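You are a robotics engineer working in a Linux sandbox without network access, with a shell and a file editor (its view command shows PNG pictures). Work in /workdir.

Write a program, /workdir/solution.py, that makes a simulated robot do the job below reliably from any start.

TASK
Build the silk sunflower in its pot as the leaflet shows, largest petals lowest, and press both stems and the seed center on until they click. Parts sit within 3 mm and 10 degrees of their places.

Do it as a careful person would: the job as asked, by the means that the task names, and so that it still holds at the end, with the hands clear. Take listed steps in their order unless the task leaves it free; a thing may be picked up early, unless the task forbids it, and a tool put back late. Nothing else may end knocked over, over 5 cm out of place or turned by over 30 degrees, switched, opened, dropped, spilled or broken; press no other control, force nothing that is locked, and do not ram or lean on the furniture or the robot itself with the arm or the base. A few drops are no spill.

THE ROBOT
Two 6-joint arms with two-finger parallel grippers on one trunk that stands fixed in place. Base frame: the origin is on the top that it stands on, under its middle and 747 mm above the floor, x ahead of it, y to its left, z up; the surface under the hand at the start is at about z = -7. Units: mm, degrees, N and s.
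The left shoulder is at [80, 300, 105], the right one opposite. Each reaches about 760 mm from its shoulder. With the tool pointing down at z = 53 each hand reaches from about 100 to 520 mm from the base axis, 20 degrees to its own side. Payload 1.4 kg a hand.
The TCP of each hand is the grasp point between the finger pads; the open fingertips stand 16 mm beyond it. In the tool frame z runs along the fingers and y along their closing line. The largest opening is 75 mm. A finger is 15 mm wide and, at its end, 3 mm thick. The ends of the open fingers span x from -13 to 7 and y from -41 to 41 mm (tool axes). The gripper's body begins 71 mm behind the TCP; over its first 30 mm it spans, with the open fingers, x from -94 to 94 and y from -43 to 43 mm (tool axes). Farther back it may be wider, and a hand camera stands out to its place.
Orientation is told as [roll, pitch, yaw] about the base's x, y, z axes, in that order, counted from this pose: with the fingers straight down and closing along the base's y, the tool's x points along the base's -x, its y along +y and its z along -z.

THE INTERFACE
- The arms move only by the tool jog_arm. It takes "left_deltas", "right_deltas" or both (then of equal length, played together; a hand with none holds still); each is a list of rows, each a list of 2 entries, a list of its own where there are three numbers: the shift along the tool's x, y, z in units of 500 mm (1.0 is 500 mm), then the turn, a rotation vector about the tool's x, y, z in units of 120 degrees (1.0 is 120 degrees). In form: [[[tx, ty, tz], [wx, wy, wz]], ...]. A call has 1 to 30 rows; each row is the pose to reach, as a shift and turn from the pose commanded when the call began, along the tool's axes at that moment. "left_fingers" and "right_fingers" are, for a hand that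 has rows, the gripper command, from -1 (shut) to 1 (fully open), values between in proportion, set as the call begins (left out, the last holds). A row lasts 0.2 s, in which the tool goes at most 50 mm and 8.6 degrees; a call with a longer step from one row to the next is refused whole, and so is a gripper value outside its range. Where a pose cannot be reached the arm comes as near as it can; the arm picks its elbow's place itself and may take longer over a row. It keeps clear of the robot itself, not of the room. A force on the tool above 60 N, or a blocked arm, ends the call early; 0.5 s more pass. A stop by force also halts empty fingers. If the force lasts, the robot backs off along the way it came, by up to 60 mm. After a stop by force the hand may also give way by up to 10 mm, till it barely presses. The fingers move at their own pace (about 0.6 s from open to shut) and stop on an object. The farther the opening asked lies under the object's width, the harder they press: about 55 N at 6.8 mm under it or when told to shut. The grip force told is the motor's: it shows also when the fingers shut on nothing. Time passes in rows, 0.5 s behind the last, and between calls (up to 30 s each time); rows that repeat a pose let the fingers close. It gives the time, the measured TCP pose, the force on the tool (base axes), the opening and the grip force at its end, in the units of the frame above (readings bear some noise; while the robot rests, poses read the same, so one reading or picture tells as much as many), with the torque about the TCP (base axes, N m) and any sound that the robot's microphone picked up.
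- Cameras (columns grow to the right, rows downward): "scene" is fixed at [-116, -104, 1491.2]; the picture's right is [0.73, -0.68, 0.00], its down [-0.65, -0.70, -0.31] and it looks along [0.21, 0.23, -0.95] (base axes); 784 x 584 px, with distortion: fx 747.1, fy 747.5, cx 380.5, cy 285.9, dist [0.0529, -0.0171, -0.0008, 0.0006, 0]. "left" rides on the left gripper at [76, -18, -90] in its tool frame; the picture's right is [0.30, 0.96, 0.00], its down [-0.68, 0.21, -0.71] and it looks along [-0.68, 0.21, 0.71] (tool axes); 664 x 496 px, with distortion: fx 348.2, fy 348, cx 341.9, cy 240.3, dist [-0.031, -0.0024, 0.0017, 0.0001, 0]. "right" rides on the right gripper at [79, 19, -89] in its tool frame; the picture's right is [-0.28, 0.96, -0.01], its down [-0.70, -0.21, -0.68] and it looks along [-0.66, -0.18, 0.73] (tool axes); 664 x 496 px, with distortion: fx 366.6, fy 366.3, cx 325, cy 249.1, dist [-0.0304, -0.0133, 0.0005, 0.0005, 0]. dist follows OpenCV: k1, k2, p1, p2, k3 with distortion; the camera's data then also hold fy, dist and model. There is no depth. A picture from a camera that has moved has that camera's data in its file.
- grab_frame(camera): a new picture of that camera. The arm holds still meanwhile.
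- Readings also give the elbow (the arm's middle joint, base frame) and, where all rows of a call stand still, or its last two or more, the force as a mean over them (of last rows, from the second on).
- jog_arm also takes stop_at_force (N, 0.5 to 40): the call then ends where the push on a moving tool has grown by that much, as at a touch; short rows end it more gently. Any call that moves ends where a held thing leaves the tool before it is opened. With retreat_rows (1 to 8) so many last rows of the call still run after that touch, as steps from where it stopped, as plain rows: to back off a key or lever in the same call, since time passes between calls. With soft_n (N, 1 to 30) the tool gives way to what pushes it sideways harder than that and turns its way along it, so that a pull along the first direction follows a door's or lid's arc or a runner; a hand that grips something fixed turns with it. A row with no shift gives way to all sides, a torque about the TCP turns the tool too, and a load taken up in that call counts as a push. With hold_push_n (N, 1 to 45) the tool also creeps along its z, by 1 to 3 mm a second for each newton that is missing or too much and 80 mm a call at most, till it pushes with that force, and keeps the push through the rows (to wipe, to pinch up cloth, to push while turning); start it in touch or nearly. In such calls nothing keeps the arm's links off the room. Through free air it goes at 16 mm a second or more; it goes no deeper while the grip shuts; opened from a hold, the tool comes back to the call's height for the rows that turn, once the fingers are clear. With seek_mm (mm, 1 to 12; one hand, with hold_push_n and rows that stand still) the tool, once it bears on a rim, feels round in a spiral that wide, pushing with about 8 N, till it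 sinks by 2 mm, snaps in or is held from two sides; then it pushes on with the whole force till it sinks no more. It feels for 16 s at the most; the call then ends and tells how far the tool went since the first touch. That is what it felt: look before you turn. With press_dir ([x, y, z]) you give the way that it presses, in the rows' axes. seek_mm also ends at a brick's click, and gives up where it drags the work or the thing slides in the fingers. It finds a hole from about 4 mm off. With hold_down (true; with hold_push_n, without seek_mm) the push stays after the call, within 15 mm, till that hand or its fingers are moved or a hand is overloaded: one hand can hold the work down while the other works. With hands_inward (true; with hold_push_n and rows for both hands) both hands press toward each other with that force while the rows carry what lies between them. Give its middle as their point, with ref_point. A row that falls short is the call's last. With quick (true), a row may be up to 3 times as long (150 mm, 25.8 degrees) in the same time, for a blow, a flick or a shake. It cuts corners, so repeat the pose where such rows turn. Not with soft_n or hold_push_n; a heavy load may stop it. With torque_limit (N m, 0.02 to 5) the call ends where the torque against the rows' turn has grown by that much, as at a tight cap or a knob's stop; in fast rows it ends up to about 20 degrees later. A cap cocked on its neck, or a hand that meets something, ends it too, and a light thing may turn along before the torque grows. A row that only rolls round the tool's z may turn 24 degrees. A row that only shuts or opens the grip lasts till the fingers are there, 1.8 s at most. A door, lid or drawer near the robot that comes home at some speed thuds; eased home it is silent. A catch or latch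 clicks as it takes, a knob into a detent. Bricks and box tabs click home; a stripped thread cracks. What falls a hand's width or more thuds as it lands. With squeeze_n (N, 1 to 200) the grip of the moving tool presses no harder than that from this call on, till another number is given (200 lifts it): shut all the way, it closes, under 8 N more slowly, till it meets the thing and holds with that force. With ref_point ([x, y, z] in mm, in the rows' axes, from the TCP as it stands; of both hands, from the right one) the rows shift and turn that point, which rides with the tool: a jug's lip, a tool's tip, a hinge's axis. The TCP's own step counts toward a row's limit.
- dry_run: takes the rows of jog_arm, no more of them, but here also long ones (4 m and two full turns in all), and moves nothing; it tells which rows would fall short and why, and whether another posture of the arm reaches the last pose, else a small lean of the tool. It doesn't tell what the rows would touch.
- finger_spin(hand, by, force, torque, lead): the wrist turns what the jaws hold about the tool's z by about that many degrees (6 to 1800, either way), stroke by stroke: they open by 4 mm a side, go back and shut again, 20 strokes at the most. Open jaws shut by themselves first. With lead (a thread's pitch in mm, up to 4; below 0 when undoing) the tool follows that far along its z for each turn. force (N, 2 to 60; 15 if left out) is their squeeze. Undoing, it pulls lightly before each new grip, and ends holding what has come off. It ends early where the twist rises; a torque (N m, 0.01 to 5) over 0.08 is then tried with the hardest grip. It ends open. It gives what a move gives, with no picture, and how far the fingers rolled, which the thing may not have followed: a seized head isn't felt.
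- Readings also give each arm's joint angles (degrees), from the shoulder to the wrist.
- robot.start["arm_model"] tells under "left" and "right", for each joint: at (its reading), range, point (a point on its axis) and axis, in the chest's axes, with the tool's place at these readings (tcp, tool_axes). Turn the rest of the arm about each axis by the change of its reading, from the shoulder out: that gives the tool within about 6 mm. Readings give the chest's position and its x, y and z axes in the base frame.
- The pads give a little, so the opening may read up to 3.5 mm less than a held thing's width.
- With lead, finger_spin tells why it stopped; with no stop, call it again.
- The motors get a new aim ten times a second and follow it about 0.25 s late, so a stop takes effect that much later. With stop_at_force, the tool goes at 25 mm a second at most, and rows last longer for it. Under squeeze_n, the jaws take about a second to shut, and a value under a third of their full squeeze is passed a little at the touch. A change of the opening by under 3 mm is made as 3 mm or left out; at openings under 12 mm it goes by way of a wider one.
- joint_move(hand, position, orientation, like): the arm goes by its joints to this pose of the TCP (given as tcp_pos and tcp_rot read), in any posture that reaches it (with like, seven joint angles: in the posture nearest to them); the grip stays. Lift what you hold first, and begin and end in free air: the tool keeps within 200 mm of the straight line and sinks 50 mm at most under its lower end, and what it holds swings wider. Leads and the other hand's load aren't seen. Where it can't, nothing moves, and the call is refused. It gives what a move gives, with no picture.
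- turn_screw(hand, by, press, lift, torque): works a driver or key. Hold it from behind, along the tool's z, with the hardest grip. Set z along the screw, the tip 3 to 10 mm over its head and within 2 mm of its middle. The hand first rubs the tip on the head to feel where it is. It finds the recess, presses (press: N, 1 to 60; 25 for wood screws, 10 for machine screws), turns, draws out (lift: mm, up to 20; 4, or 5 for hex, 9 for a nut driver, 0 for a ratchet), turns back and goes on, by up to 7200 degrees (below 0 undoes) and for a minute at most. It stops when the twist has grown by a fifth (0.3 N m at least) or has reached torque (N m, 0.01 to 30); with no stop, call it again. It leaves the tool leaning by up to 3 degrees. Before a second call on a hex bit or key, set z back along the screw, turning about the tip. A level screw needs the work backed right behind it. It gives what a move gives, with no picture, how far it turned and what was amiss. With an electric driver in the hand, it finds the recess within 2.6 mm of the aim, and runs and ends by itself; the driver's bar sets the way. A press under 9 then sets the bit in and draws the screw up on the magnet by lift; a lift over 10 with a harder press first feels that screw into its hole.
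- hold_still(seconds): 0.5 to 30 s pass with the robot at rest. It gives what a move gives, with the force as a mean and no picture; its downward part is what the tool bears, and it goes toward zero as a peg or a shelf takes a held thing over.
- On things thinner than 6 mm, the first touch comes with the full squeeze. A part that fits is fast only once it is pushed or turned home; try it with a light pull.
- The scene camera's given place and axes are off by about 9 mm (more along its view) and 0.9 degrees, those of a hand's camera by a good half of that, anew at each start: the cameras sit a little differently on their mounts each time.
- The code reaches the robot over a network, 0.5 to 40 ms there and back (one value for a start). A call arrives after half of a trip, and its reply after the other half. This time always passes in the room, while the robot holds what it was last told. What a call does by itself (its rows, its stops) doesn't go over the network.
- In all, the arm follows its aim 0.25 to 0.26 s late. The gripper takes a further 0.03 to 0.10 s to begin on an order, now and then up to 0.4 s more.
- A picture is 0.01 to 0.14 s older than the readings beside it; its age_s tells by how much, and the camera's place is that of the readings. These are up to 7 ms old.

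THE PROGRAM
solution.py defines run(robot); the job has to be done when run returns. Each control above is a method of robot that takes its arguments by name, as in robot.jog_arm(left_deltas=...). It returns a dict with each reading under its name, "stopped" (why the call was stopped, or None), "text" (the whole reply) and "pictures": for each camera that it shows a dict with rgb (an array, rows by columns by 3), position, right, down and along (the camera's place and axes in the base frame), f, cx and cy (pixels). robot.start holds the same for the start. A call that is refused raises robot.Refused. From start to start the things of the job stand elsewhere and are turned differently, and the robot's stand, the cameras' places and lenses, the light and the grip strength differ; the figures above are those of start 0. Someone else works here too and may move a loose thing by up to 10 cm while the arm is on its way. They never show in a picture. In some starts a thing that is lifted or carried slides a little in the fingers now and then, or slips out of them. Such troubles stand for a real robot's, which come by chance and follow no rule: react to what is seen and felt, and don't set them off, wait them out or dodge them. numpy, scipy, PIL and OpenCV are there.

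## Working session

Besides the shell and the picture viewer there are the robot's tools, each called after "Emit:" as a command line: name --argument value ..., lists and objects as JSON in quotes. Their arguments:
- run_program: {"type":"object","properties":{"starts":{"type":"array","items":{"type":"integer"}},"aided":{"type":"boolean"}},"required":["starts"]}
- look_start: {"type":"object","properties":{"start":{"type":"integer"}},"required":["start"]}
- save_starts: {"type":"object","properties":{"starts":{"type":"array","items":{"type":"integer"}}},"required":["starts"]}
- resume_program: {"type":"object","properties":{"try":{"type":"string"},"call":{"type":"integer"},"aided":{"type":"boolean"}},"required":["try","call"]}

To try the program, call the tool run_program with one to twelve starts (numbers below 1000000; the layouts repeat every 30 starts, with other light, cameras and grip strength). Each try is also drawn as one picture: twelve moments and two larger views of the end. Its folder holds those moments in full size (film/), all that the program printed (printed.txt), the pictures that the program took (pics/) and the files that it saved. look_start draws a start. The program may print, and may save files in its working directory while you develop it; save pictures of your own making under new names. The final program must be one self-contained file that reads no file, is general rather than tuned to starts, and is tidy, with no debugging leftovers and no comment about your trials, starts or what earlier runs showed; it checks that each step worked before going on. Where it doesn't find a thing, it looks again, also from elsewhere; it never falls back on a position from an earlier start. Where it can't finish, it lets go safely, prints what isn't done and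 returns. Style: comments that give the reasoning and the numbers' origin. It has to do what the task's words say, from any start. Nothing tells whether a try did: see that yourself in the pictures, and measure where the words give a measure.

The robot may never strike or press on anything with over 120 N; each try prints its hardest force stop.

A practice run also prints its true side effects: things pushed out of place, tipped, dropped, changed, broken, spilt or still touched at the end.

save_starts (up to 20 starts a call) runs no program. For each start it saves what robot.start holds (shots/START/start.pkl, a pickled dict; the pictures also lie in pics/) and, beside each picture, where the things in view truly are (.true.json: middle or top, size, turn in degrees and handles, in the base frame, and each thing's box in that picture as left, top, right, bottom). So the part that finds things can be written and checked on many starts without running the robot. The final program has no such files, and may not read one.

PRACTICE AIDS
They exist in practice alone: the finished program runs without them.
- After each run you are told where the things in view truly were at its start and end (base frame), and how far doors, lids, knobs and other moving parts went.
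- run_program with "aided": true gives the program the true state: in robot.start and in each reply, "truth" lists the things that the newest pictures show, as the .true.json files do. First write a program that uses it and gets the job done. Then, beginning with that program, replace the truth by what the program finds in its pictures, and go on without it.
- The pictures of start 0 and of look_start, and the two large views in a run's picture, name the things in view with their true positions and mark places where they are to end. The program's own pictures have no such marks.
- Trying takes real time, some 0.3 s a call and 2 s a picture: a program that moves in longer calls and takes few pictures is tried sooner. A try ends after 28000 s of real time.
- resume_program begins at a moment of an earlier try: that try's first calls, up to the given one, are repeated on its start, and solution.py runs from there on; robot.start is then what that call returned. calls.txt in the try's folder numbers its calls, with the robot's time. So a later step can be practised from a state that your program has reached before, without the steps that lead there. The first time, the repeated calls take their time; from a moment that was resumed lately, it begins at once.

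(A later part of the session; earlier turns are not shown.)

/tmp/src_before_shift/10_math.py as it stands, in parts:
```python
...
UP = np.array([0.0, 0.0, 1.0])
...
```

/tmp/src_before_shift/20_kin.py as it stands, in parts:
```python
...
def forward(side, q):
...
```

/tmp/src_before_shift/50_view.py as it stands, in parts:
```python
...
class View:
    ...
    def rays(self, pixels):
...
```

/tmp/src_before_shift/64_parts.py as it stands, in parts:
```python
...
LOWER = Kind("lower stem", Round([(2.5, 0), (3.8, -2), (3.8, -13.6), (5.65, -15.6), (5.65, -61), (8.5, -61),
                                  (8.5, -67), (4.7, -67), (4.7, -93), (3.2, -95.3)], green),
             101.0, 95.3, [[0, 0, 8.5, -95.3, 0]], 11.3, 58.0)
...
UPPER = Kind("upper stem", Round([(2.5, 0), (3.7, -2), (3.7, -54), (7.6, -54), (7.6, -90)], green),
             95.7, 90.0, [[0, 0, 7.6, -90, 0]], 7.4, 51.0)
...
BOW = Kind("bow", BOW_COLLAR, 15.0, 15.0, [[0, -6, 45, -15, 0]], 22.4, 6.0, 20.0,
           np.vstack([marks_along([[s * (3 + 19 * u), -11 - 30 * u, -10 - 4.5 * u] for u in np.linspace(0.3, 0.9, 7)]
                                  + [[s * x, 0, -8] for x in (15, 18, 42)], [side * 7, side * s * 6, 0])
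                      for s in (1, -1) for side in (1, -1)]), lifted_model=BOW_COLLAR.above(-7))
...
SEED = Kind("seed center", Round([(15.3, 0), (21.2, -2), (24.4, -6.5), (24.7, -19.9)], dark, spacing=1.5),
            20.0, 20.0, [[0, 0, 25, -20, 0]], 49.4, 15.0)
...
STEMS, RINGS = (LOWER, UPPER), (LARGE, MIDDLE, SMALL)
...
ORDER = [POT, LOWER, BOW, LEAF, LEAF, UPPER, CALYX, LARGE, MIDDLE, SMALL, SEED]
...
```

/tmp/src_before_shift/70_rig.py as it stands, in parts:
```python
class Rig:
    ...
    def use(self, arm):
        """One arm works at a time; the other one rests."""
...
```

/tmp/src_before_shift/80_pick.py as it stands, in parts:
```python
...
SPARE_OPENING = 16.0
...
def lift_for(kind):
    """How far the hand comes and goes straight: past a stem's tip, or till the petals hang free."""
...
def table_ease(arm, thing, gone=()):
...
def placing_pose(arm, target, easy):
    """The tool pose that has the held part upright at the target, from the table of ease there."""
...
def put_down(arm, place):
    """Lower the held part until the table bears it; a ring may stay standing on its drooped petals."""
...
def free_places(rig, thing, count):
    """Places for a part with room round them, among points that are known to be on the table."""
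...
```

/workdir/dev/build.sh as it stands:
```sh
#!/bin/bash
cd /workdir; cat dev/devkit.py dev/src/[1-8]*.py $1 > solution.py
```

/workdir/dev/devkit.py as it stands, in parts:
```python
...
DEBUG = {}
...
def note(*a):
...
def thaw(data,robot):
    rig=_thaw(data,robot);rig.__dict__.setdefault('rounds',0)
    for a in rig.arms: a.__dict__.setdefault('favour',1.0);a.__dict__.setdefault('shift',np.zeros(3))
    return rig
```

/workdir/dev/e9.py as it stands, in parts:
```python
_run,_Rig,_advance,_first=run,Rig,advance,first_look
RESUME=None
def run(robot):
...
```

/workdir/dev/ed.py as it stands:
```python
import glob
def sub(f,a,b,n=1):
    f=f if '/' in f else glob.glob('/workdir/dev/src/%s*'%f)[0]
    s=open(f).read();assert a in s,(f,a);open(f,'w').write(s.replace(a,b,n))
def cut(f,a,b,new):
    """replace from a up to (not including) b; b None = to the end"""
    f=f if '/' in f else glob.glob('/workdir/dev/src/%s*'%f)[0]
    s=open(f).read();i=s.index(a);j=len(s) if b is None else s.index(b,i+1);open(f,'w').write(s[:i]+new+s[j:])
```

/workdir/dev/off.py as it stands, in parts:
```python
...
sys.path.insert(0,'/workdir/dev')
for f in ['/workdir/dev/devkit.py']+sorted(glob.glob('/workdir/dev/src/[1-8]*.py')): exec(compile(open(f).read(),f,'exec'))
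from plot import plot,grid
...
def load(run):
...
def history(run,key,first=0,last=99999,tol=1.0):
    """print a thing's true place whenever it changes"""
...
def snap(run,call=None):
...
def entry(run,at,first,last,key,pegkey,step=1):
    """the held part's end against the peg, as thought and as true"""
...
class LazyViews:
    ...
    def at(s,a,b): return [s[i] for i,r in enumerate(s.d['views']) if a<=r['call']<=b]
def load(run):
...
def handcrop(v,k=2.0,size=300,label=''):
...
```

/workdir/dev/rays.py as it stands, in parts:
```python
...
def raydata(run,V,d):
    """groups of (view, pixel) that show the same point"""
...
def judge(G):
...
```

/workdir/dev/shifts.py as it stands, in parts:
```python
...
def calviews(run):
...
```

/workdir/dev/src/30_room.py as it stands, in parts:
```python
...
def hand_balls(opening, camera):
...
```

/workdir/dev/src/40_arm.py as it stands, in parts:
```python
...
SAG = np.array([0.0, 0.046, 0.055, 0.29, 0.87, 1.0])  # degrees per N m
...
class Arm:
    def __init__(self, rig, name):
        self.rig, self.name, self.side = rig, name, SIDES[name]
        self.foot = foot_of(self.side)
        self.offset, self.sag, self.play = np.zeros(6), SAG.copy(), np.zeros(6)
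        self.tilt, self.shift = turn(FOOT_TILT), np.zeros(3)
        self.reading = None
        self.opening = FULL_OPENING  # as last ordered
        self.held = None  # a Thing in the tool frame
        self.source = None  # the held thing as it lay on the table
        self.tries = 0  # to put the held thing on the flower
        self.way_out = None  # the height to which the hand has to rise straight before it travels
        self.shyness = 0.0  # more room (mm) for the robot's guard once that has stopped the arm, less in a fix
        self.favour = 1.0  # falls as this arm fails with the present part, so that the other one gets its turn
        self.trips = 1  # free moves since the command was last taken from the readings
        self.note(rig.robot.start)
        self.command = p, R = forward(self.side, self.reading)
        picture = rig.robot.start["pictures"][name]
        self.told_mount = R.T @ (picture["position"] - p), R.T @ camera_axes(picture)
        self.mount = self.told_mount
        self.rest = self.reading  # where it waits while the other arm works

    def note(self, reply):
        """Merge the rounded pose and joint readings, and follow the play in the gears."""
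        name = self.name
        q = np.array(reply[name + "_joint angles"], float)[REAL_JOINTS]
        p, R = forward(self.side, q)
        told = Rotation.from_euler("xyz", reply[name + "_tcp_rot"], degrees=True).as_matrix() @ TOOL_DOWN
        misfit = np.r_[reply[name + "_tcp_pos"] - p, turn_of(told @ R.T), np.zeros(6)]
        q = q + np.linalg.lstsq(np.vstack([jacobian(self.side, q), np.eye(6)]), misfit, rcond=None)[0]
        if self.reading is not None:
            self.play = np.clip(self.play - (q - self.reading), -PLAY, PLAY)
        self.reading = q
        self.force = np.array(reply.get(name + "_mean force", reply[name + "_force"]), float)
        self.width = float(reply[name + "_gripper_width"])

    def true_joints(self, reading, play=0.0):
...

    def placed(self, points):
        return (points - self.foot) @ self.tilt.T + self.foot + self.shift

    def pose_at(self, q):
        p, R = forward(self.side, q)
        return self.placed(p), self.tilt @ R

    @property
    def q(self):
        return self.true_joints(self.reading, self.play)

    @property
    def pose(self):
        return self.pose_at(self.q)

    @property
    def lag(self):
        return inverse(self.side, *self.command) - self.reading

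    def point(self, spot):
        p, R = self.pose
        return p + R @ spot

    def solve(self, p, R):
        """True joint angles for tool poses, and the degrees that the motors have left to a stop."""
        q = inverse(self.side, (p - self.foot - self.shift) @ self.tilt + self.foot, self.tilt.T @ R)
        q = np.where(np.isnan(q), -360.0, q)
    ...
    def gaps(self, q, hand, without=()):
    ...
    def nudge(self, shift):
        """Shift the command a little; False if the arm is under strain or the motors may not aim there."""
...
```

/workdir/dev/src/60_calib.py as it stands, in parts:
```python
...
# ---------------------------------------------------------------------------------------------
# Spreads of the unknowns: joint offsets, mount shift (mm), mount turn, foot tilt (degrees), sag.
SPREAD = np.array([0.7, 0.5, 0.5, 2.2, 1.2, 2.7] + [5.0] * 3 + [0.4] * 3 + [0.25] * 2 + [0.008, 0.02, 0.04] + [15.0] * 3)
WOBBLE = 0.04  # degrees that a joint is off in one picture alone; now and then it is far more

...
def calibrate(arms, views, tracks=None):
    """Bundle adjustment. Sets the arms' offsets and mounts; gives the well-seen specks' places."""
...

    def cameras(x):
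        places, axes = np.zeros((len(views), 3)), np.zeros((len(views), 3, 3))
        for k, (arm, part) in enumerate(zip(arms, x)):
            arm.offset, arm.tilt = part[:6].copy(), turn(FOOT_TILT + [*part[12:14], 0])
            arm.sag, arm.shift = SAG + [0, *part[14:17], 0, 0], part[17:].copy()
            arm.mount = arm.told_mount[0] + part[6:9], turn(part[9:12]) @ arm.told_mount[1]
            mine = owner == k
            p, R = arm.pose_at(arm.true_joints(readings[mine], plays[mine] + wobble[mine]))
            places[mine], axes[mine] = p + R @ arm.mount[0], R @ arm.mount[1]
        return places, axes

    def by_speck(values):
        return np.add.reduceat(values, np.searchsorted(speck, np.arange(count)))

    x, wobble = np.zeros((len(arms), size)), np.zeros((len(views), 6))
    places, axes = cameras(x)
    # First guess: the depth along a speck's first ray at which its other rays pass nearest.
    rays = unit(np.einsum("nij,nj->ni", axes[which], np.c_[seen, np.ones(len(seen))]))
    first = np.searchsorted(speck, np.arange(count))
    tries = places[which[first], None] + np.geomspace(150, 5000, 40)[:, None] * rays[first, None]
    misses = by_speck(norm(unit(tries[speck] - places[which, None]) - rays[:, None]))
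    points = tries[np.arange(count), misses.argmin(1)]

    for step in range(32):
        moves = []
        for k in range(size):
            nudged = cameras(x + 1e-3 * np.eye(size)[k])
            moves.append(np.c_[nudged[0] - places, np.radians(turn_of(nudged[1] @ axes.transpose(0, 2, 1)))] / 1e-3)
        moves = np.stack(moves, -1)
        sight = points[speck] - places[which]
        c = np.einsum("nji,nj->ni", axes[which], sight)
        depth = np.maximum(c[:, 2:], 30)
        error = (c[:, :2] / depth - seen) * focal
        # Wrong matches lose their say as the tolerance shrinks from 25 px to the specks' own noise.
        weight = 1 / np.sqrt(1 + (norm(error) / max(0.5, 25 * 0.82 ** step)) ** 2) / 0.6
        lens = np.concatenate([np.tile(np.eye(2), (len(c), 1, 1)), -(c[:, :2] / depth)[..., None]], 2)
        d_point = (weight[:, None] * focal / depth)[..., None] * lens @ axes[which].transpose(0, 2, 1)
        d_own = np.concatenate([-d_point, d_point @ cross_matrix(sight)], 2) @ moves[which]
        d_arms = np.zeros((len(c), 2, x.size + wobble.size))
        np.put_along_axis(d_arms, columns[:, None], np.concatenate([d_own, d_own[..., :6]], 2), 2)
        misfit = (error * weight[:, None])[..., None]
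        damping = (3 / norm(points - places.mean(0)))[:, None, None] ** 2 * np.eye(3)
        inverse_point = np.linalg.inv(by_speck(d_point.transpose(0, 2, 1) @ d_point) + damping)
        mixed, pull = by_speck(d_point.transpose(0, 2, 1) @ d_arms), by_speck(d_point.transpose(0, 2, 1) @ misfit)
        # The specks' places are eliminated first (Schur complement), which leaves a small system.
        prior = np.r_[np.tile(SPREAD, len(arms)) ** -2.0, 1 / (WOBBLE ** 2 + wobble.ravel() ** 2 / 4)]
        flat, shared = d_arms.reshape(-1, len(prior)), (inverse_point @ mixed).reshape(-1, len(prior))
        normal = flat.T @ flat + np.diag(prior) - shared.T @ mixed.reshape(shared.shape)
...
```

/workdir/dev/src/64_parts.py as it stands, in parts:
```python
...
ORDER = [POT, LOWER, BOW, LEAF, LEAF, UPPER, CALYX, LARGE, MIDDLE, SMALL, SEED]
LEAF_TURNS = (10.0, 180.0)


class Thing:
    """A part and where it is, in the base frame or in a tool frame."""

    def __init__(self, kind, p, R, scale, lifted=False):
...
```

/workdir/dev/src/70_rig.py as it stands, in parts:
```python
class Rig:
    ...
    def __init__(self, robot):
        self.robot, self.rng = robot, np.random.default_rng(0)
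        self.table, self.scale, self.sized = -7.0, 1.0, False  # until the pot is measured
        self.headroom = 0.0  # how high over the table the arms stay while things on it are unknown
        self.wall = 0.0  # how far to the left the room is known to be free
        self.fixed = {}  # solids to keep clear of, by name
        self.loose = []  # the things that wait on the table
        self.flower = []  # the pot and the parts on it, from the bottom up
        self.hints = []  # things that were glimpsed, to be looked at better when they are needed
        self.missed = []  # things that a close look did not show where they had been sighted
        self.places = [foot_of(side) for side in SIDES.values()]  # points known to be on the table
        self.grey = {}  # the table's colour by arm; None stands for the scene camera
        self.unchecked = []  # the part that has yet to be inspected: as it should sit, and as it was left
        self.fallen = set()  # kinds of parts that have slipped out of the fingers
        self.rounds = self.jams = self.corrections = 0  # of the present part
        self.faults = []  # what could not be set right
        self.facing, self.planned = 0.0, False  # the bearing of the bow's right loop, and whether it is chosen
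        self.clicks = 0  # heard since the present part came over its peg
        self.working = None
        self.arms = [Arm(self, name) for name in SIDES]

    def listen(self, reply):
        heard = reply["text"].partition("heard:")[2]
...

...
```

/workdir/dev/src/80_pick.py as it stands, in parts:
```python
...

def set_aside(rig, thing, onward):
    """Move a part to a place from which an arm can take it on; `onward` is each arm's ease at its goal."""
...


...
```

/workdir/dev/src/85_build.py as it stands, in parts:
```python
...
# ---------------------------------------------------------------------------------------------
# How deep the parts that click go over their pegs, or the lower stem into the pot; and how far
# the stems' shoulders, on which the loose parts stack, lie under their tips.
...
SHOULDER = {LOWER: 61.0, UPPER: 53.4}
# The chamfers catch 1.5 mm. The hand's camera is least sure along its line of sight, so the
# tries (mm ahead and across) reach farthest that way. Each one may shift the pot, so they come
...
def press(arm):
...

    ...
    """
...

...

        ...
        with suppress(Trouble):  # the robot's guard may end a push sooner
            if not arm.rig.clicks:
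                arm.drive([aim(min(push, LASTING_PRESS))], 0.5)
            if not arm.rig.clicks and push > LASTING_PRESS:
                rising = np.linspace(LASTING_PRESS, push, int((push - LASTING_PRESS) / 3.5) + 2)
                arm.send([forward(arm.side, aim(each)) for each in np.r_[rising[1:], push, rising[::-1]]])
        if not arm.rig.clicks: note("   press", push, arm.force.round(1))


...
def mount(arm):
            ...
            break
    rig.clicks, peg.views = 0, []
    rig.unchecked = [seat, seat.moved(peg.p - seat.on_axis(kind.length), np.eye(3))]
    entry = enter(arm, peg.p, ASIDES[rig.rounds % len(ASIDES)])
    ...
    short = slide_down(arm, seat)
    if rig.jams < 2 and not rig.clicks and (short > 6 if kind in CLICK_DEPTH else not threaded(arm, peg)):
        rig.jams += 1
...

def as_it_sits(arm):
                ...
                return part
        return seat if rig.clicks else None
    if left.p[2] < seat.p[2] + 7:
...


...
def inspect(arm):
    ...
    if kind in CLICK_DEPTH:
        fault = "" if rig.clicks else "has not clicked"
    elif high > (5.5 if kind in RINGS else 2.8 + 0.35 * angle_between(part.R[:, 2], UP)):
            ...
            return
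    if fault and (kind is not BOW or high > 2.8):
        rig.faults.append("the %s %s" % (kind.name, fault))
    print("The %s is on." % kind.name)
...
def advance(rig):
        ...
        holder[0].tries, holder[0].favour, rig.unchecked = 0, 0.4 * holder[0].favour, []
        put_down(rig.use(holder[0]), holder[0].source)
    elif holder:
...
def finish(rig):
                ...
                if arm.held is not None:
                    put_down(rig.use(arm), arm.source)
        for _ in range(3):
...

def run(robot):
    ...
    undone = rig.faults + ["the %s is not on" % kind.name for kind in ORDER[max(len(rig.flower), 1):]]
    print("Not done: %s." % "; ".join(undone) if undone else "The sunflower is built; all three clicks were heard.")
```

```bash
cd /workdir && cat > /tmp/e.py <<'EOF'
from ed import *
sub('60','''# Spreads of the unknowns: joint offsets, mount shift (mm), mount turn, foot tilt (degrees), sag.
SPREAD = np.array([0.7, 0.5, 0.5, 2.2, 1.2, 2.7] + [5.0] * 3 + [0.4] * 3 + [0.25] * 2 + [0.008, 0.02, 0.04] + [15.0] * 3)
''','''# Spreads of the unknowns: joint offsets, mount shift (mm), mount turn, foot tilt (degrees), sag,
# and how far (mm) the fingertips lie from their reading in the starting posture.
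SPREAD = np.array([0.7, 0.5, 0.5, 2.2, 1.2, 2.7] + [5.0] * 3 + [0.4] * 3 + [0.25] * 2 + [0.008, 0.02, 0.04] + [3.0] * 3)
''')
sub('60','def cameras(x):','def cameras(x, wobble):')
sub('60','''            arm.sag, arm.shift = SAG + [0, *part[14:17], 0, 0], part[17:].copy()
''','''            arm.sag = SAG + [0, *part[14:17], 0, 0]
            arm.shift = arm.shift + forward(arm.side, arm.home)[0] + part[17:] - arm.pose_at(arm.true_joints(arm.home))[0]
''')
sub('60','places, axes = cameras(x)','places, axes = cameras(x, wobble)',5)
sub('60','''        for k in range(size):
            nudged = cameras(x + 1e-3 * np.eye(size)[k])
''','''        for nudge in 1e-3 * np.eye(size + 6):
            nudged = cameras(x + nudge[:size], wobble + nudge[size:])
''')
sub('60','np.concatenate([d_own, d_own[..., :6]], 2), 2)','d_own, 2)')
sub('40','''        self.rest = self.reading  # where it waits while the other arm works''','''        self.home = self.reading
        self.rest = self.reading  # where it waits while the other arm works''')
EOF
PYTHONPATH=dev python3 /tmp/e.py
cat > /tmp/a.py <<'EOF'
exec(open('/workdir/dev/rays.py').read())
for run in sys.argv[1:]:
    rig,V,d,views,T=calviews('runs/'+run);G=raydata('runs/'+run,V,d)
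    for s in (None,1.5,3,8):
        if s: SPREAD[17:]=s;calibrate(rig.arms,views,T)
        r=judge(G);far=r[:,1]<60;L=r[:,5]>0
        pot=[t for t in d['log'][0][2]['truth'] if 'planter' in t['name']][0];tz=pot['foot_top_z'][0]+2;low=r[:,4]<tz+45
        print(run,s,'near %.2f far %.1f'%(r[~far,0].mean(),r[far,0].mean() if far.any() else 0),'xy err L',np.nanmean(r[L,2:4],0).round(1),'R',np.nanmean(r[~L,2:4],0).round(1),'z %.1f %.1f'%(np.mean(r[low&L,4])-tz,np.mean(r[low&~L,4])-tz),s and '%.3f'%np.abs(DEBUG['wobble']).mean(),s and DEBUG['x'][:,17:].round().ravel(),flush=True)
EOF
(python3 -W ignore /tmp/a.py 036_start29 036_start63 037_start67 037_start64 037_start85 > /tmp/o1 & python3 -W ignore /tmp/a.py 037_start39 037_start65 037_start68 037_start72 037_start88 > /tmp/o2; wait); cat /tmp/o1 /tmp/o2
```

```text
036_start29 None near 0.60 far 0.9 xy err L [17.5  5.5] R [16.8  4.3] z 11.7 11.3 None None
036_start29 1.5 near 0.72 far 0.9 xy err L [ 0.4 -0.7] R [ 0.1 -0.8] z 13.0 12.9 0.038 [-0. -0.  1.  0.  0. -1.]
036_start29 3 near 0.72 far 0.9 xy err L [ 0.2 -0.8] R [-0.1 -0.9] z 13.3 12.7 0.038 [-1. -0.  1.  1.  0. -1.]
036_start29 8 near 0.72 far 0.9 xy err L [-0.2 -0.9] R [-0.3 -1.1] z 13.4 12.6 0.038 [-1. -0.  1.  1.  0. -1.]
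036_start63 None near 0.89 far 1.0 xy err L [ 9.6 23.1] R [10.6 13. ] z nan 16.1 None None
036_start63 1.5 near 0.72 far 1.0 xy err L [ 1.5 -0.1] R [-0.7  0.2] z nan 12.5 0.044 [ 0. -0.  1. -0.  0. -1.]
036_start63 3 near 0.72 far 1.0 xy err L [ 1.3 -0.1] R [-0.8  0.4] z nan 12.3 0.044 [ 0. -0.  1. -0.  1. -1.]
036_start63 8 near 0.72 far 1.0 xy err L [ 1.1 -0.1] R [-1.   0.7] z nan 12.2 0.044 [ 1. -0.  1. -1.  1. -1.]
037_start67 None near 0.62 far 0.7 xy err L [-14.3  -4.4] R [-15.2  -3.5] z 14.8 18.9 None None
037_start67 1.5 near 0.65 far 0.7 xy err L [0.4 1. ] R [0.6 1.2] z 10.0 11.5 0.025 [-0. -0.  0.  0.  0. -0.]
037_start67 3 near 0.65 far 0.7 xy err L [-0.1  0.9] R [0.2 0.9] z 10.0 11.5 0.025 [-1. -0.  0.  1.  0. -0.]
037_start67 8 near 0.65 far 0.7 xy err L [-1.   0.8] R [-0.4  0.7] z 10.0 11.6 0.025 [-2. -0.  0.  2.  1. -0.]
037_start64 None near 0.64 far 0.7 xy err L [-10.6  -3.8] R [-13.4  -3.2] z 14.3 18.9 None None
037_start64 1.5 near 0.63 far 0.7 xy err L [ 1.  -0.4] R [0.4 0. ] z 9.4 13.8 0.022 [ 0. -1. -1. -0.  1.  1.]
037_start64 3 near 0.63 far 0.7 xy err L [ 1.  -0.3] R [0.3 0.2] z 9.5 14.2 0.022 [ 0. -1. -1. -1.  1.  1.]
037_start64 8 near 0.63 far 0.7 xy err L [ 0.7 -0.5] R [-0.3  0. ] z 9.6 14.4 0.022 [ 0. -1. -1. -2.  0.  2.]
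037_start85 None near 0.41 far 0.7 xy err L [-5.9  1.6] R [nan nan] z 13.7 nan None None
037_start85 1.5 near 0.49 far 0.7 xy err L [ 0.  -0.1] R [nan nan] z 10.8 nan 0.015 [-0.  0.  0.  0. -0. -0.]
037_start85 3 near 0.49 far 0.7 xy err L [-0.4 -0.1] R [nan nan] z 10.8 nan 0.015 [-1.  0.  0.  1. -0. -0.]
037_start85 8 near 0.49 far 0.7 xy err L [-1.3  0.3] R [nan nan] z 10.9 nan 0.015 [-1.  1.  0.  1.  0.  0.]
037_start39 None near 0.57 far 1.3 xy err L [16.5 -2.9] R [16.5 -1.6] z 11.4 13.7 None None
037_start39 1.5 near 0.55 far 1.3 xy err L [-0.1  0.9] R [-0.7  0.9] z 12.7 14.3 0.028 [-0. -0.  0.  0.  0. -0.]
037_start39 3 near 0.55 far 1.3 xy err L [-0.2  0.9] R [-0.7  0.9] z 12.8 14.2 0.028 [-0. -0.  0.  0.  0. -0.]
037_start39 8 near 0.55 far 1.3 xy err L [-0.3  0.9] R [-0.8  0.8] z 12.8 14.1 0.028 [-0. -0.  0.  0.  0. -0.]
037_start65 None near 0.47 far 0.8 xy err L [ 3.9 -2.7] R [nan nan] z 12.0 nan None None
037_start65 1.5 near 0.51 far 0.9 xy err L [ 0.7 -0.2] R [nan nan] z 11.4 nan 0.017 [-0. -0.  0.  0.  0. -0.]
037_start65 3 near 0.51 far 0.9 xy err L [ 0.5 -0.3] R [nan nan] z 11.5 nan 0.017 [-0. -0.  0.  0.  0. -0.]
037_start65 8 near 0.51 far 0.9 xy err L [ 0.1 -0.4] R [nan nan] z 11.5 nan 0.017 [-1. -0.  0.  1.  0. -0.]
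037_start68 None near 0.61 far 0.6 xy err L [0.5 2.9] R [-0.2  1. ] z 8.6 13.6 None None
037_start68 1.5 near 0.62 far 0.6 xy err L [ 0.6 -0.2] R [ 0.1 -0.5] z 10.0 14.1 0.017 [-0.  0.  0.  0. -0. -0.]
037_start68 3 near 0.62 far 0.6 xy err L [ 0.6 -0.3] R [ 0.1 -0.6] z 10.0 14.1 0.017 [-0.  0.  0.  0. -0. -0.]
037_start68 8 near 0.62 far 0.6 xy err L [ 0.5 -0.4] R [ 0.2 -0.8] z 10.0 14.0 0.017 [-1.  0.  0.  1. -0. -0.]
037_start72 None near 0.37 far 0.6 xy err L [-4.   0.2] R [-2.1  0.2] z 12.9 17.8 None None
037_start72 1.5 near 0.35 far 0.6 xy err L [0.2 0.4] R [0.6 0.4] z 10.4 14.3 0.017 [-0.  0.  1.  0. -0. -1.]
037_start72 3 near 0.35 far 0.6 xy err L [0.2 0.4] R [0.6 0.4] z 10.6 14.1 0.017 [-0.  0.  1.  0. -0. -1.]
037_start72 8 near 0.35 far 0.6 xy err L [0.  0.4] R [0.7 0.3] z 10.7 14.0 0.017 [-0.  0.  1.  0. -0. -1.]
037_start88 None near 0.64 far 0.5 xy err L [  0.4 -17.1] R [ -1.1 -13.5] z 12.7 17.3 None None
037_start88 1.5 near 0.55 far 0.4 xy err L [ 0.4 -0. ] R [0.6 0.1] z 12.0 13.1 0.024 [ 0.  0. -0. -0. -0.  0.]
037_start88 3 near 0.55 far 0.4 xy err L [0.7 0.1] R [0.8 0.2] z 11.9 13.2 0.024 [ 1.  0. -1. -1. -0.  1.]
037_start88 8 near 0.55 far 0.4 xy err L [1.  0.2] R [1.  0.5] z 11.8 13.3 0.024 [ 1.  0. -1. -1. -0.  1.]
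```

```bash
cd /workdir && cat > /tmp/e.py <<'EOF'
from ed import *
sub('60','[3.0] * 3)','[1.5] * 3)')
sub('60','''            arm.shift = arm.shift + forward(arm.side, arm.home)[0] + part[17:] - arm.pose_at(arm.true_joints(arm.home))[0]
''','''            arm.anchor(part[17:])
''')
sub('40','''        self.home = self.reading
        self.rest = self.reading  # where it waits while the other arm works
''','''        self.home = self.reading
        self.rest = self.reading  # where it waits while the other arm works
        self.anchor(np.zeros(3))

    def anchor(self, error):
        """The readings are trimmed so that, as the arm starts, its TCP lies where it is read, but for `error`."""
        self.shift = self.shift + forward(self.side, self.home)[0] + error - self.pose_at(self.true_joints(self.home))[0]
''')
EOF
PYTHONPATH=dev python3 /tmp/e.py; grep -v "fit#\|spot v" runs/037_start64/notes.txt | sed -n 1,200p | cut -c1-150 | awk 'NR>8' | head -120
```

```text
The lower stem is on.
@273
Trouble: no way to take the leaf 273
@273
Trouble: no way to take the leaf 273
@273
Trouble: no way to take the leaf 273
@273
Trouble: the bow is not where it was 275
@275
bow right score 6.0 lean 20 yaw 41
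@295
   entered (0, 0) [ 0.3 -0.6 -4.4] 315
   entered (0, 0) [-0.1 -0.  -4.8] 330
   down [-0.3  0.6  0.3] [1.2 2.9 7.8] clicks 0 353
@357
bow: 0.6 mm high, 0 degrees askew, leans 2 363
The bow is on.
@363
leaf right score 5.8 lean 20 yaw 109
@386
   entered (0, 0) [-0.5 -1.2 -5.3] 402
   entered (0, 0) [ 0.2  0.  -4.9] 414
   down [0.4 0.2 0.3] [1.  2.8 6. ] clicks 0 430
@434
leaf: 1.9 mm high, 1 degrees askew, leans 8 438
The leaf is on.
@438
Trouble: no way to take the leaf 444
@444
Trouble: no way to take the leaf 449
@449
Trouble: no way to take the leaf 454
@454
leaf left score 2.9 lean 45 yaw 222
@477
   entered (0, 0) [ 0.1  0.3 -4.7] 493
   entered (0, 0) [-0.6 -0.4 -5.5] 508
   down [-0.1  0.8  0.2] [ 0.5 -2.5  2.3] clicks 0 515
@519
leaf: 2.6 mm high, 2 degrees askew, leans 7 526
The leaf is on.
@526
upper stem right score 7.3 lean 25 yaw 30
@560
   entered (0, 0) [-0.1  0.9 -5.3] 583
   down [-0.1  1.  -0.1] [1.5 2.9 3.8] clicks 0 590
   press 4.0 [0.8 0.  3.3]
   [592] ['heard: snap']
@595
upper stem: 0.0 mm high, 0 degrees askew, leans 1 599
The upper stem is on.
@599
calyx left score 7.0 lean 30 yaw 350
The calyx has slid in the fingers.
@626
The calyx has slid in the fingers.
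Trouble: a pose is out of the left arm's reach 632
@633
Trouble: a pose is out of the left arm's reach 635
@636
Trouble: a pose is out of the left arm's reach 638
@639
Trouble: a pose is out of the left arm's reach 639
@640
Trouble: a pose is out of the left arm's reach 642
@643
Trouble: a pose is out of the left arm's reach 645
@646
Trouble: a pose is out of the left arm's reach 648
@649
Trouble: a pose is out of the left arm's reach 649
@650
Trouble: a pose is out of the left arm's reach 652
@653
Trouble: a pose is out of the left arm's reach 655
@656
Trouble: a pose is out of the left arm's reach 658
@659
Trouble: a pose is out of the left arm's reach 659
@660
Trouble: a pose is out of the left arm's reach 662
@663
Trouble: a pose is out of the left arm's reach 665
@666
Trouble: a pose is out of the left arm's reach 668
@669
Trouble: a pose is out of the left arm's reach 669
@670
Trouble: a pose is out of the left arm's reach 672
@673
Trouble: a pose is out of the left arm's reach 675
@676
Giving up: the calyx cannot be put on.
Not done: the calyx is not on; the large petal ring is not on; the middle petal ring is not on; the small petal ring is not on; the seed center is not
```

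```bash
cd /workdir && cat > /tmp/a.py <<'EOF'
exec(open('/workdir/dev/off.py').read())
run='runs/037_start64';rig,V,d=load(run)
ims=[handcrop(v,1.6,330) for v in V.at(622,640) if v.arm][:6]
s=cv2.imread(run+'/v000.png');print(s.shape)
top=np.hstack(ims[:3]+[ims[0]*0]*(3-len(ims[:3])));cv2.imwrite('viz/a.jpg',np.vstack([top,cv2.resize(s,(990,737))[80:640]]))
history(run,'calyx',590,700)
R=snap('037_start64',273)
for t in R.loose+R.flower: print(t.kind.name,t.p.round(),round(t.facing))
EOF
python3 /tmp/a.py; grep -n "fit#" runs/037_start64/notes.txt | grep "\[62[0-9]\]\|\[63[0-2]\]" | cut -c1-150
```

```text
(584, 784, 3)
590 green calyx [571.0, 232.0, 3.0] [87.0, 83.0, 10.0] 56.0 [-3.0, 9.0]
625 green calyx [569.0, 233.0, 21.0] [87.0, 83.0, 10.0] 57.0 [13.0, 30.0]
627 green calyx [480.0, 76.0, 207.0] [87.0, 83.0, 10.0] -23.0 [187.0, 227.0]
628 green calyx [265.0, -26.0, 160.0] [87.0, 83.0, 10.0] -57.0 [148.0, 173.0]
630 green calyx [181.0, -9.0, 244.0] [87.0, 83.0, 10.0] -3.0 [232.0, 256.0]
631 green calyx [180.0, -8.0, 239.0] [87.0, 83.0, 10.0] -2.0 [227.0, 251.0]
634 green calyx [230.0, 51.0, 194.0] [87.0, 83.0, 10.0] 22.0 [175.0, 212.0]
637 green calyx [254.0, 7.0, 203.0] [87.0, 83.0, 10.0] -13.0 [180.0, 226.0]
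641 green calyx [141.0, -64.0, 189.0] [87.0, 83.0, 10.0] -13.0 [180.0, 198.0]
644 green calyx [257.0, 7.0, 193.0] [87.0, 83.0, 10.0] -36.0 [177.0, 210.0]
647 green calyx [207.0, -82.0, 163.0] [87.0, 83.0, 10.0] 64.0 [149.0, 178.0]
651 green calyx [243.0, -48.0, 193.0] [87.0, 83.0, 10.0] -47.0 [178.0, 208.0]
654 green calyx [224.0, 50.0, 187.0] [87.0, 83.0, 10.0] 16.0 [177.0, 198.0]
657 green calyx [243.0, 30.0, 175.0] [87.0, 83.0, 10.0] -15.0 [164.0, 185.0]
661 green calyx [238.0, 48.0, 174.0] [87.0, 83.0, 10.0] 4.0 [151.0, 196.0]
664 green calyx [198.0, 61.0, 177.0] [87.0, 83.0, 10.0] 38.0 [152.0, 202.0]
667 green calyx [247.0, 16.0, 188.0] [87.0, 83.0, 10.0] 7.0 [174.0, 202.0]
671 green calyx [236.0, 55.0, 176.0] [87.0, 83.0, 10.0] -1.0 [167.0, 185.0]
674 green calyx [212.0, 51.0, 163.0] [87.0, 83.0, 10.0] 38.0 [150.0, 175.0]
677 green calyx [211.0, 55.0, 172.0] [87.0, 83.0, 10.0] 25.0 [163.0, 182.0]
679 green calyx [285.0, 342.0, 304.0] [87.0, 83.0, 10.0] 84.0 [279.0, 329.0]
stem block [399. -94.  37.] 36
seed center [ 454. -331.   23.] 0
large petal ring [239. 159.  15.] 0
leaf [ 386. -206.   18.] -54
leaf [ 134. -236.   18.] 84
calyx [561. 221.  12.] 0
small petal ring [511. 344.  14.] 0
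middle petal ring [449. 564.  16.] 0
bow [ 299. -366.   18.] -126
upper stem [427. -73. 101.] 0
pot [166.  -6.  70.] 0
lower stem [166.  -6. 139.] 0
260:      fit#137 [626] shares [0.61] moved [-0.18  0.24 -0.38] turn [ 0.  -0.2  0. ] scale 1.034
261:      fit#138 [626] shares [0.95] moved [-0.55  0.22 -0.19] turn [-0.  -6.7 -0. ] scale 1.032
264:      fit#139 [629] shares [0.93 1.   0.85] moved [-0.06 -0.01 -0.07] turn [ 0.1 -0.4  0. ] scale 1.032
265:      fit#140 [632] shares [0.38] moved [-0.28 -0.13 -0.02] turn [ 0. -0.  0.] scale 1.033
266:      fit#141 [632] shares [0.87] moved [-0.76  0.8  -0.35] turn [  0.3 -12.9   0. ] scale 1.035
```

View /workdir/viz/a.jpg

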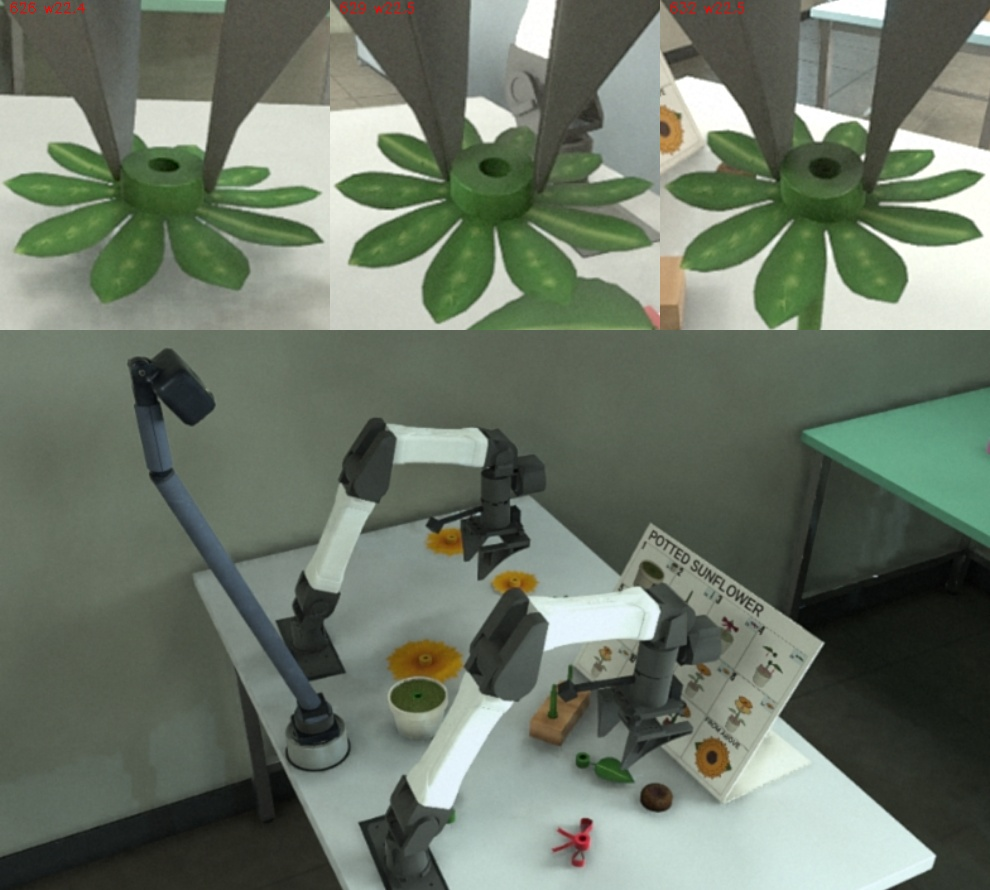

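```bash
cd /workdir && grep -v "fit#\|spot v" runs/037_start85/notes.txt | tail -22 | cut -c1-150; grep -l "heard: pop" runs/*/notes.txt; grep -h "heard" runs/0[2-3]*/notes.txt | sed 's/.*heard/heard/' | sort | uniq -c; cat > /tmp/a.py <<'EOF'
exec(open('/workdir/dev/off.py').read())
S=pickle.load(open('runs/037_start85/snaps.pkl','rb'));at=max(k for k in S if k<860)
entry('037_start85',at,852,876,'seed','upper')
history('runs/037_start85','seed',868,900,0.5)
history('runs/037_start85','upper',800,900,0.5)
history('runs/037_start85','small',800,900,0.5)
EOF
python3 /tmp/a.py; grep -h TRUE runs/037_start{85,88,72}/printed.txt
```

```text
small petal ring left score 6.2 lean 40 yaw 60
@736
   entered (0, 0) [-0.8 -0.1 -4.4] 754
   down [3.1 0.2 5.9] [-1.7  0.   7.5] clicks 0 776
@780
small petal ring: 5.9 mm high, 0 degrees askew, leans 2 784
The small petal ring sits 6 mm too high.
   down [-0.4  0.6  4.7] [-1.8 -0.4  8.8] clicks 0 807
@810
small petal ring: 4.8 mm high, 0 degrees askew, leans 3 814
The small petal ring is on.
@814
seed center left score 6.6 lean 35 yaw 310
@836
   entered (0, 0) [ 0.3  0.4 -5.3] 852
   [867] ['heard: snap']
   down [-0.3 -0.1  0.3] [-0.3  1.5  6.5] clicks 1 871
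   [873] ['heard: pop']
@874
seed center: 0.0 mm high, 0 degrees askew, leans 0 878
The seed center is on.
The sunflower is built; all three clicks were heard.
runs/037_start85/notes.txt
     40 heard.
      1 heard: pop']
    168 heard: snap']
      1 heard: thud', 'stopped in row 4 (left hand): the held thing left the tool; the commanded pose is now the measured one']
852 [ 3.   0.3 -8.4] lag [-0.2  0.1 -0.4] F [1 0 2] true [ 1  0 49] tilt 0 peg [323 280]
853 [  2.3   0.4 -10.2] lag [-0.1  0.1 -0.5] F [2 0 3] true [ 0  0 47] tilt 0 peg [323 280]
854 [  1.3   0.5 -11.1] lag [ 0.1 -0.  -0.7] F [2 0 2] true [-1  0 46] tilt 0 peg [323 280]
855 [  1.8   0.4 -12. ] lag [ 0.2 -0.1 -0.5] F [2 1 2] true [ 0  0 46] tilt 0 peg [323 280]
856 [  1.9   0.4 -13.9] lag [ 0.3 -0.2 -0.5] F [ 0  0 -1] true [ 0  0 44] tilt 0 peg [323 280]
857 [  2.3   0.4 -14.5] lag [ 0.1  0.2 -0.6] F [ 0 -1  1] true [ 0  0 43] tilt 0 peg [323 280]
858 [  2.6   0.4 -15.5] lag [ 0.   0.4 -0.7] F [ 0 -1  4] true [ 0  0 42] tilt 0 peg [323 280]
859 [  2.4   0.4 -15.4] lag [ 0.   0.6 -0.9] F [1 1 4] true [ 0  0 42] tilt 0 peg [323 280]
860 [  2.4   0.4 -15.5] lag [ 0.2  0.7 -0.9] F [ 0 -1  4] true [ 0  0 42] tilt 0 peg [323 280]
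861 [  2.4   0.4 -15.6] lag [ 0.4  0.6 -0.8] F [1 0 4] true [ 0  0 42] tilt 1 peg [323 280]
862 [  2.5   0.4 -15.6] lag [ 0.3  0.9 -0.9] F [0 0 4] true [ 0  0 42] tilt 1 peg [323 280]
863 [  2.6   0.4 -15.7] lag [ 0.3  1.1 -1. ] F [0 0 4] true [ 0  0 42] tilt 1 peg [323 280]
864 [  2.6   0.2 -15.8] lag [ 0.4  1.1 -0.9] F [0 0 5] true [ 0  0 42] tilt 1 peg [323 280]
865 [  2.6   0.2 -15.9] lag [ 0.7  0.9 -0.8] F [ 0 -1  5] true [ 0  0 42] tilt 1 peg [323 280]
866 [  2.6   0.2 -15.9] lag [ 0.6  1.2 -0.9] F [0 0 5] true [ 0  0 42] tilt 1 peg [323 280]
867 [  2.5   0.2 -16.1] lag [ 0.7  1.2 -0.9] F [0 0 6] true [ 0  0 42] tilt 1 peg [323 280]
868 [  2.4   0.2 -16.3] lag [ 0.9  1.2 -0.9] F [ 0 -1  6] true [ 0  0 42] tilt 1 peg [323 280]
869 [  2.6   0.  -16.3] lag [ 0.8  1.4 -1. ] F [1 0 8] true [ 0  0 42] tilt 1 peg [323 280]
870 [  2.5   0.  -16.3] lag [ 0.9  1.5 -1. ] F [0 0 6] true [ 0  0 42] tilt 1 peg [323 280]
871 [  2.4  -0.1 -16.4] lag [ 1.1  1.5 -1. ] F [0 2 6] true [ 0  0 42] tilt 1 peg [323 280]
872 [  2.5  -0.  -15.9] lag [ 0.   0.1 -0.1] F [0 0 2] true [ 0  0 42] tilt 1 peg [323 280]
873 [  1.3   0.  -16.6] lag [ 0.3 -0.2 -0.1] F [0 1 0] true [ 0  0 42] tilt 0 peg [323 280]
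874 [ 0.5 -0.  15.6] lag [ 1.  -1.2  0.9] F [-2  1 -3] true [ 0  0 42] tilt 0 peg [323 280]
875 [ -2.3 -76.8  28.6] lag [ 0.3 -0.3  0.3] F [ 0  1 -3] true [ 0  0 42] tilt 0 peg [323 280]
868 brown seed cen [323.0, 280.0, 200.0] [50.0, 50.0, 20.0] 65.0 [189.0, 211.0]
800 thick upper st [323.0, 280.0, 158.0] [15.0, 15.0, 90.0] 148.0 [113.0, 204.0]
800 small petal ri [323.0, 280.0, 182.0] [99.0, 94.0, 11.0] -13.0 [169.0, 195.0]
803 small petal ri [323.0, 280.0, 183.0] [99.0, 94.0, 11.0] -13.0 [170.0, 195.0]
TRUE BOW 47/16/0 LEA 75/40/4/-179 LEA 62/39/0/12 LAR 121/0/0 MID 135/1/1 SMA 155/0/1 UPP 131/0/0 SEE 173/0/0 cpu 88 mem 282
TRUE BOW 47/16/0 LEA 75/41/4/179 LEA 62/41/0/8 CAL 123/1/0 LAR 120/0/0 MID 135/1/1 SMA 154/0/0 LOW 53/0/0 SEE 172/1/0 cpu 110 mem 274
TRUE BOW 47/16/0 LEA 74/40/4/177 LEA 61/40/0/12 LAR 120/0/0 MID 134/0/1 SMA 153/1/0 UPP 130/0/0 SEE 170/0/0 cpu 116 mem 316
```

```bash
cd /workdir && cat > /tmp/e.py <<'EOF'
from ed import *
sub('70','''        self.clicks = 0  # heard since the present part came over its peg
''','''        self.clicks = 0  # push fits that were heard to click, and not to pop open again
''')
cut('70','    def listen(self, reply):','    def note(self','''    @property
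    def clicks_owed(self):
        """How many push fits are still open, up to and with the present part."""
        return sum(kind in CLICK_DEPTH for kind in ORDER[:len(self.flower) + 1]) - self.clicks

    def listen(self, reply):
        for sound in re.findall(r"\\b(?:snap|click|pop)\\b", reply["text"].partition("heard:")[2].partition("\\n")[0]):
            self.clicks += -min(self.clicks, 1) if sound == "pop" else min(self.clicks_owed, 1)
        return reply

''')
sub('85','''            if not arm.rig.clicks:
''','''            if arm.rig.clicks_owed:
''')
sub('85','if not arm.rig.clicks and push','if arm.rig.clicks_owed and push')
sub('85','if not arm.rig.clicks: note','if arm.rig.clicks_owed: note')
sub('85','''    rig.clicks, peg.views = 0, []
''','''    peg.views = []
''')
sub('85','rig.jams < 2 and not rig.clicks and (short > 6 if kind','rig.jams < 2 and (short > 6 and rig.clicks_owed if kind')
sub('85','return seat if rig.clicks else None','return None if rig.clicks_owed else seat')
sub('85','fault = "" if rig.clicks else "has not clicked"','fault = "has not clicked" if rig.clicks_owed else ""')
sub('85','''    if fault and (kind is not BOW or high > 2.8):
''','''    if fault and kind not in CLICK_DEPTH and (kind is not BOW or high > 2.8):  # a later press may yet bring the click
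''')
sub('85','''    print("Not done: %s."''','''    if not undone and rig.clicks_owed:
        undone = ["only %d of the 3 push fits have clicked" % rig.clicks]
    print("Not done: %s."''')
# CLICK_DEPTH and SHOULDER belong with the parts
cut('85','# How deep the parts that click','# The chamfers catch','')
sub('64','''LEAF_TURNS = (10.0, 180.0)
''','''LEAF_TURNS = (10.0, 180.0)
# How deep the parts that click go over their pegs, or the lower stem into the pot; and how far
# the stems' shoulders, on which the loose parts stack, lie under their tips.
CLICK_DEPTH = {LOWER: 28.3, UPPER: 14.0, SEED: 13.7}
SHOULDER = {LOWER: 61.0, UPPER: 53.4}
''')
sub('80','''def set_aside(rig''','''def put_back(arm):
    """Set the held part down where it came from, or elsewhere if it has turned too far in the fingers for that."""
    source = arm.source
    hand = hand_balls(source.kind.width + SPARE_OPENING, arm.told_mount[0])

    def room_at(place):
        p, R = placing_pose(arm, place, table_ease(arm, place))
        q, room = arm.solve(np.array([p, p + lift_for(place.kind) * UP]), np.array([R, R]))
        return min(*room, *arm.gaps(q, hand, [place]), 0.5 if place.kind in STEMS else 6.0)  # a stem needs its hole

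    put_down(arm, max([source] + free_places(arm.rig, source, 30), key=room_at))


def set_aside(rig''')
sub('85','put_down(rig.use(holder[0]), holder[0].source)','put_back(rig.use(holder[0]))')
sub('85','put_down(rig.use(arm), arm.source)','put_back(rig.use(arm))')
sub('/workdir/dev/devkit.py',"a.__dict__.setdefault('shift',np.zeros(3))\n","a.__dict__.setdefault('shift',np.zeros(3))\n    if 'home' not in a.__dict__: rig.clicks=sum(t.kind in CLICK_DEPTH for t in rig.flower)+(rig.clicks>0 and bool(rig.unchecked))\n")
sub('/workdir/dev/e9.py','RESUME=None',"RESUME=('037_start85',836)")
EOF
PYTHONPATH=dev python3 /tmp/e.py; dev/build.sh dev/e9.py; grep -h "small petal ring: " runs/03[67]*/notes.txt | cut -c19-22 | tr '\n' ' '; echo; grep -h "middle petal ring: " runs/03[67]*/notes.txt | cut -c20-23 | tr '\n' ' '
```

```text
4.3  4.6  4.5  5.0  4.7  4.9  4.5  4.3  5.4  4.1  4.7  4.2  4.3  4.3  4.7  3.7  3.7  5.9  4.8  5.4  
2.8  3.1  2.8  7.7  4.1  3.5  3.5  2.6  3.1  4.1  2.7  3.0  3.2  3.4  2.9  3.2  2.8  2.9  4.1  4.4  
```

Emit:
resume_program --try "037_start85" --call 836 --aided true

```text
start 85: the program ran to its end; ended at 1107 s after 67 calls; force stops 0; side effects: none; picture: runs/038_start85/film.png
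truly, at the start (base frame, mm): weighted cream planter middle [322.0, 280.0, 27.0], turned -157.0 degrees; red bow collar middle [116.0, -129.0, 1.0], turned -158.0 degrees; silk leaf middle [237.0, 52.0, 1.0], turned 39.0 degrees; silk leaf middle [286.0, -67.0, 1.0], turned 3.0 degrees; green calyx middle [534.0, 495.0, -2.0], turned -62.0 degrees; large petal ring middle [272.0, 492.0, -1.0], turned -60.0 degrees; middle petal ring middle [29.0, 588.0, 0.0], turned -177.0 degrees; small petal ring middle [405.0, 796.0, -1.0], turned 49.0 degrees; long lower stem middle [366.0, 164.0, 47.0], turned 134.0 degrees; thick upper stem middle [433.0, 162.0, 45.0], turned 135.0 degrees; brown seed center middle [405.0, -149.0, 4.0], turned 22.0 degrees; stem block middle [399.0, 163.0, 11.0], turned -92.0 degrees; leaflet middle [601.0, 104.0, 137.0], turned -90.0 degrees
truly, at the end (base frame, mm): weighted cream planter middle [323.0, 280.0, 27.0], turned -157.0 degrees; red bow collar middle [317.0, 265.0, 74.0], turned -19.0 degrees; silk leaf middle [285.0, 293.0, 102.0], turned 162.0 degrees; silk leaf middle [362.0, 276.0, 89.0], turned -7.0 degrees; large petal ring middle [323.0, 280.0, 148.0], turned -108.0 degrees; middle petal ring middle [323.0, 279.0, 162.0], turned 71.0 degrees; small petal ring middle [323.0, 280.0, 183.0], turned -13.0 degrees; brown seed center middle [322.0, 280.0, 200.0], turned 65.0 degrees
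   [874] ['heard: pop']
The seed center has not clicked.
   [895] ['heard: pop']
The sunflower is built; all three clicks were heard.
TRUE BOW 47/16/0 LEA 75/40/4/-179 LEA 62/39/0/12 LAR 121/0/0 MID 135/1/1 SMA 156/0/0 SEE 173/1/0 cpu 3 mem 120
```

```bash
cd /workdir && grep -v "fit#\|spot v" runs/038_start85/notes.txt | tail -32 | cut -c1-150; ls runs/038_start85 runs/038_start85/film
```

```text
@836
   entered (0, 0) [-0.5  0.4 -5.1] 856
   down [0.1 0.2 0.2] [0.2 0.2 4.9] clicks 2 870
   press 4.0 [1.3 0.7 6. ]
   [872] ['heard: snap']
   [874] ['heard: pop']
@875
seed center: 0.0 mm high, 0 degrees askew, leans 0 879
The seed center has not clicked.
   down [-0.2 -0.1  0.2] [ 1.1 -0.2  1.5] clicks 2 892
   press 4.0 [-0.5  0.6  2.5]
   [894] ['heard: snap']
   [895] ['heard: pop']
   [896] ['heard: snap']
@897
seed center: 0.0 mm high, 0 degrees askew, leans 0 901
The seed center is on.
The sunflower is built; all three clicks were heard.
runs/038_start85:
calls.txt
dump.pkl
film
film.png
fits0.jpg
notes.txt
pics
printed.txt
snaps.pkl
solution.py
v000.png
v001.png
v002.png
v003.png
v004.png
v005.png
v006.png

runs/038_start85/film:
00_0s.png
01_38s.png
02_77s.png
03_121s.png
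04_199s.png
05_283s.png
06_370s.png
07_518s.png
08_710s.png
09_877s.png
10_1033s.png
11_1107s.png
```

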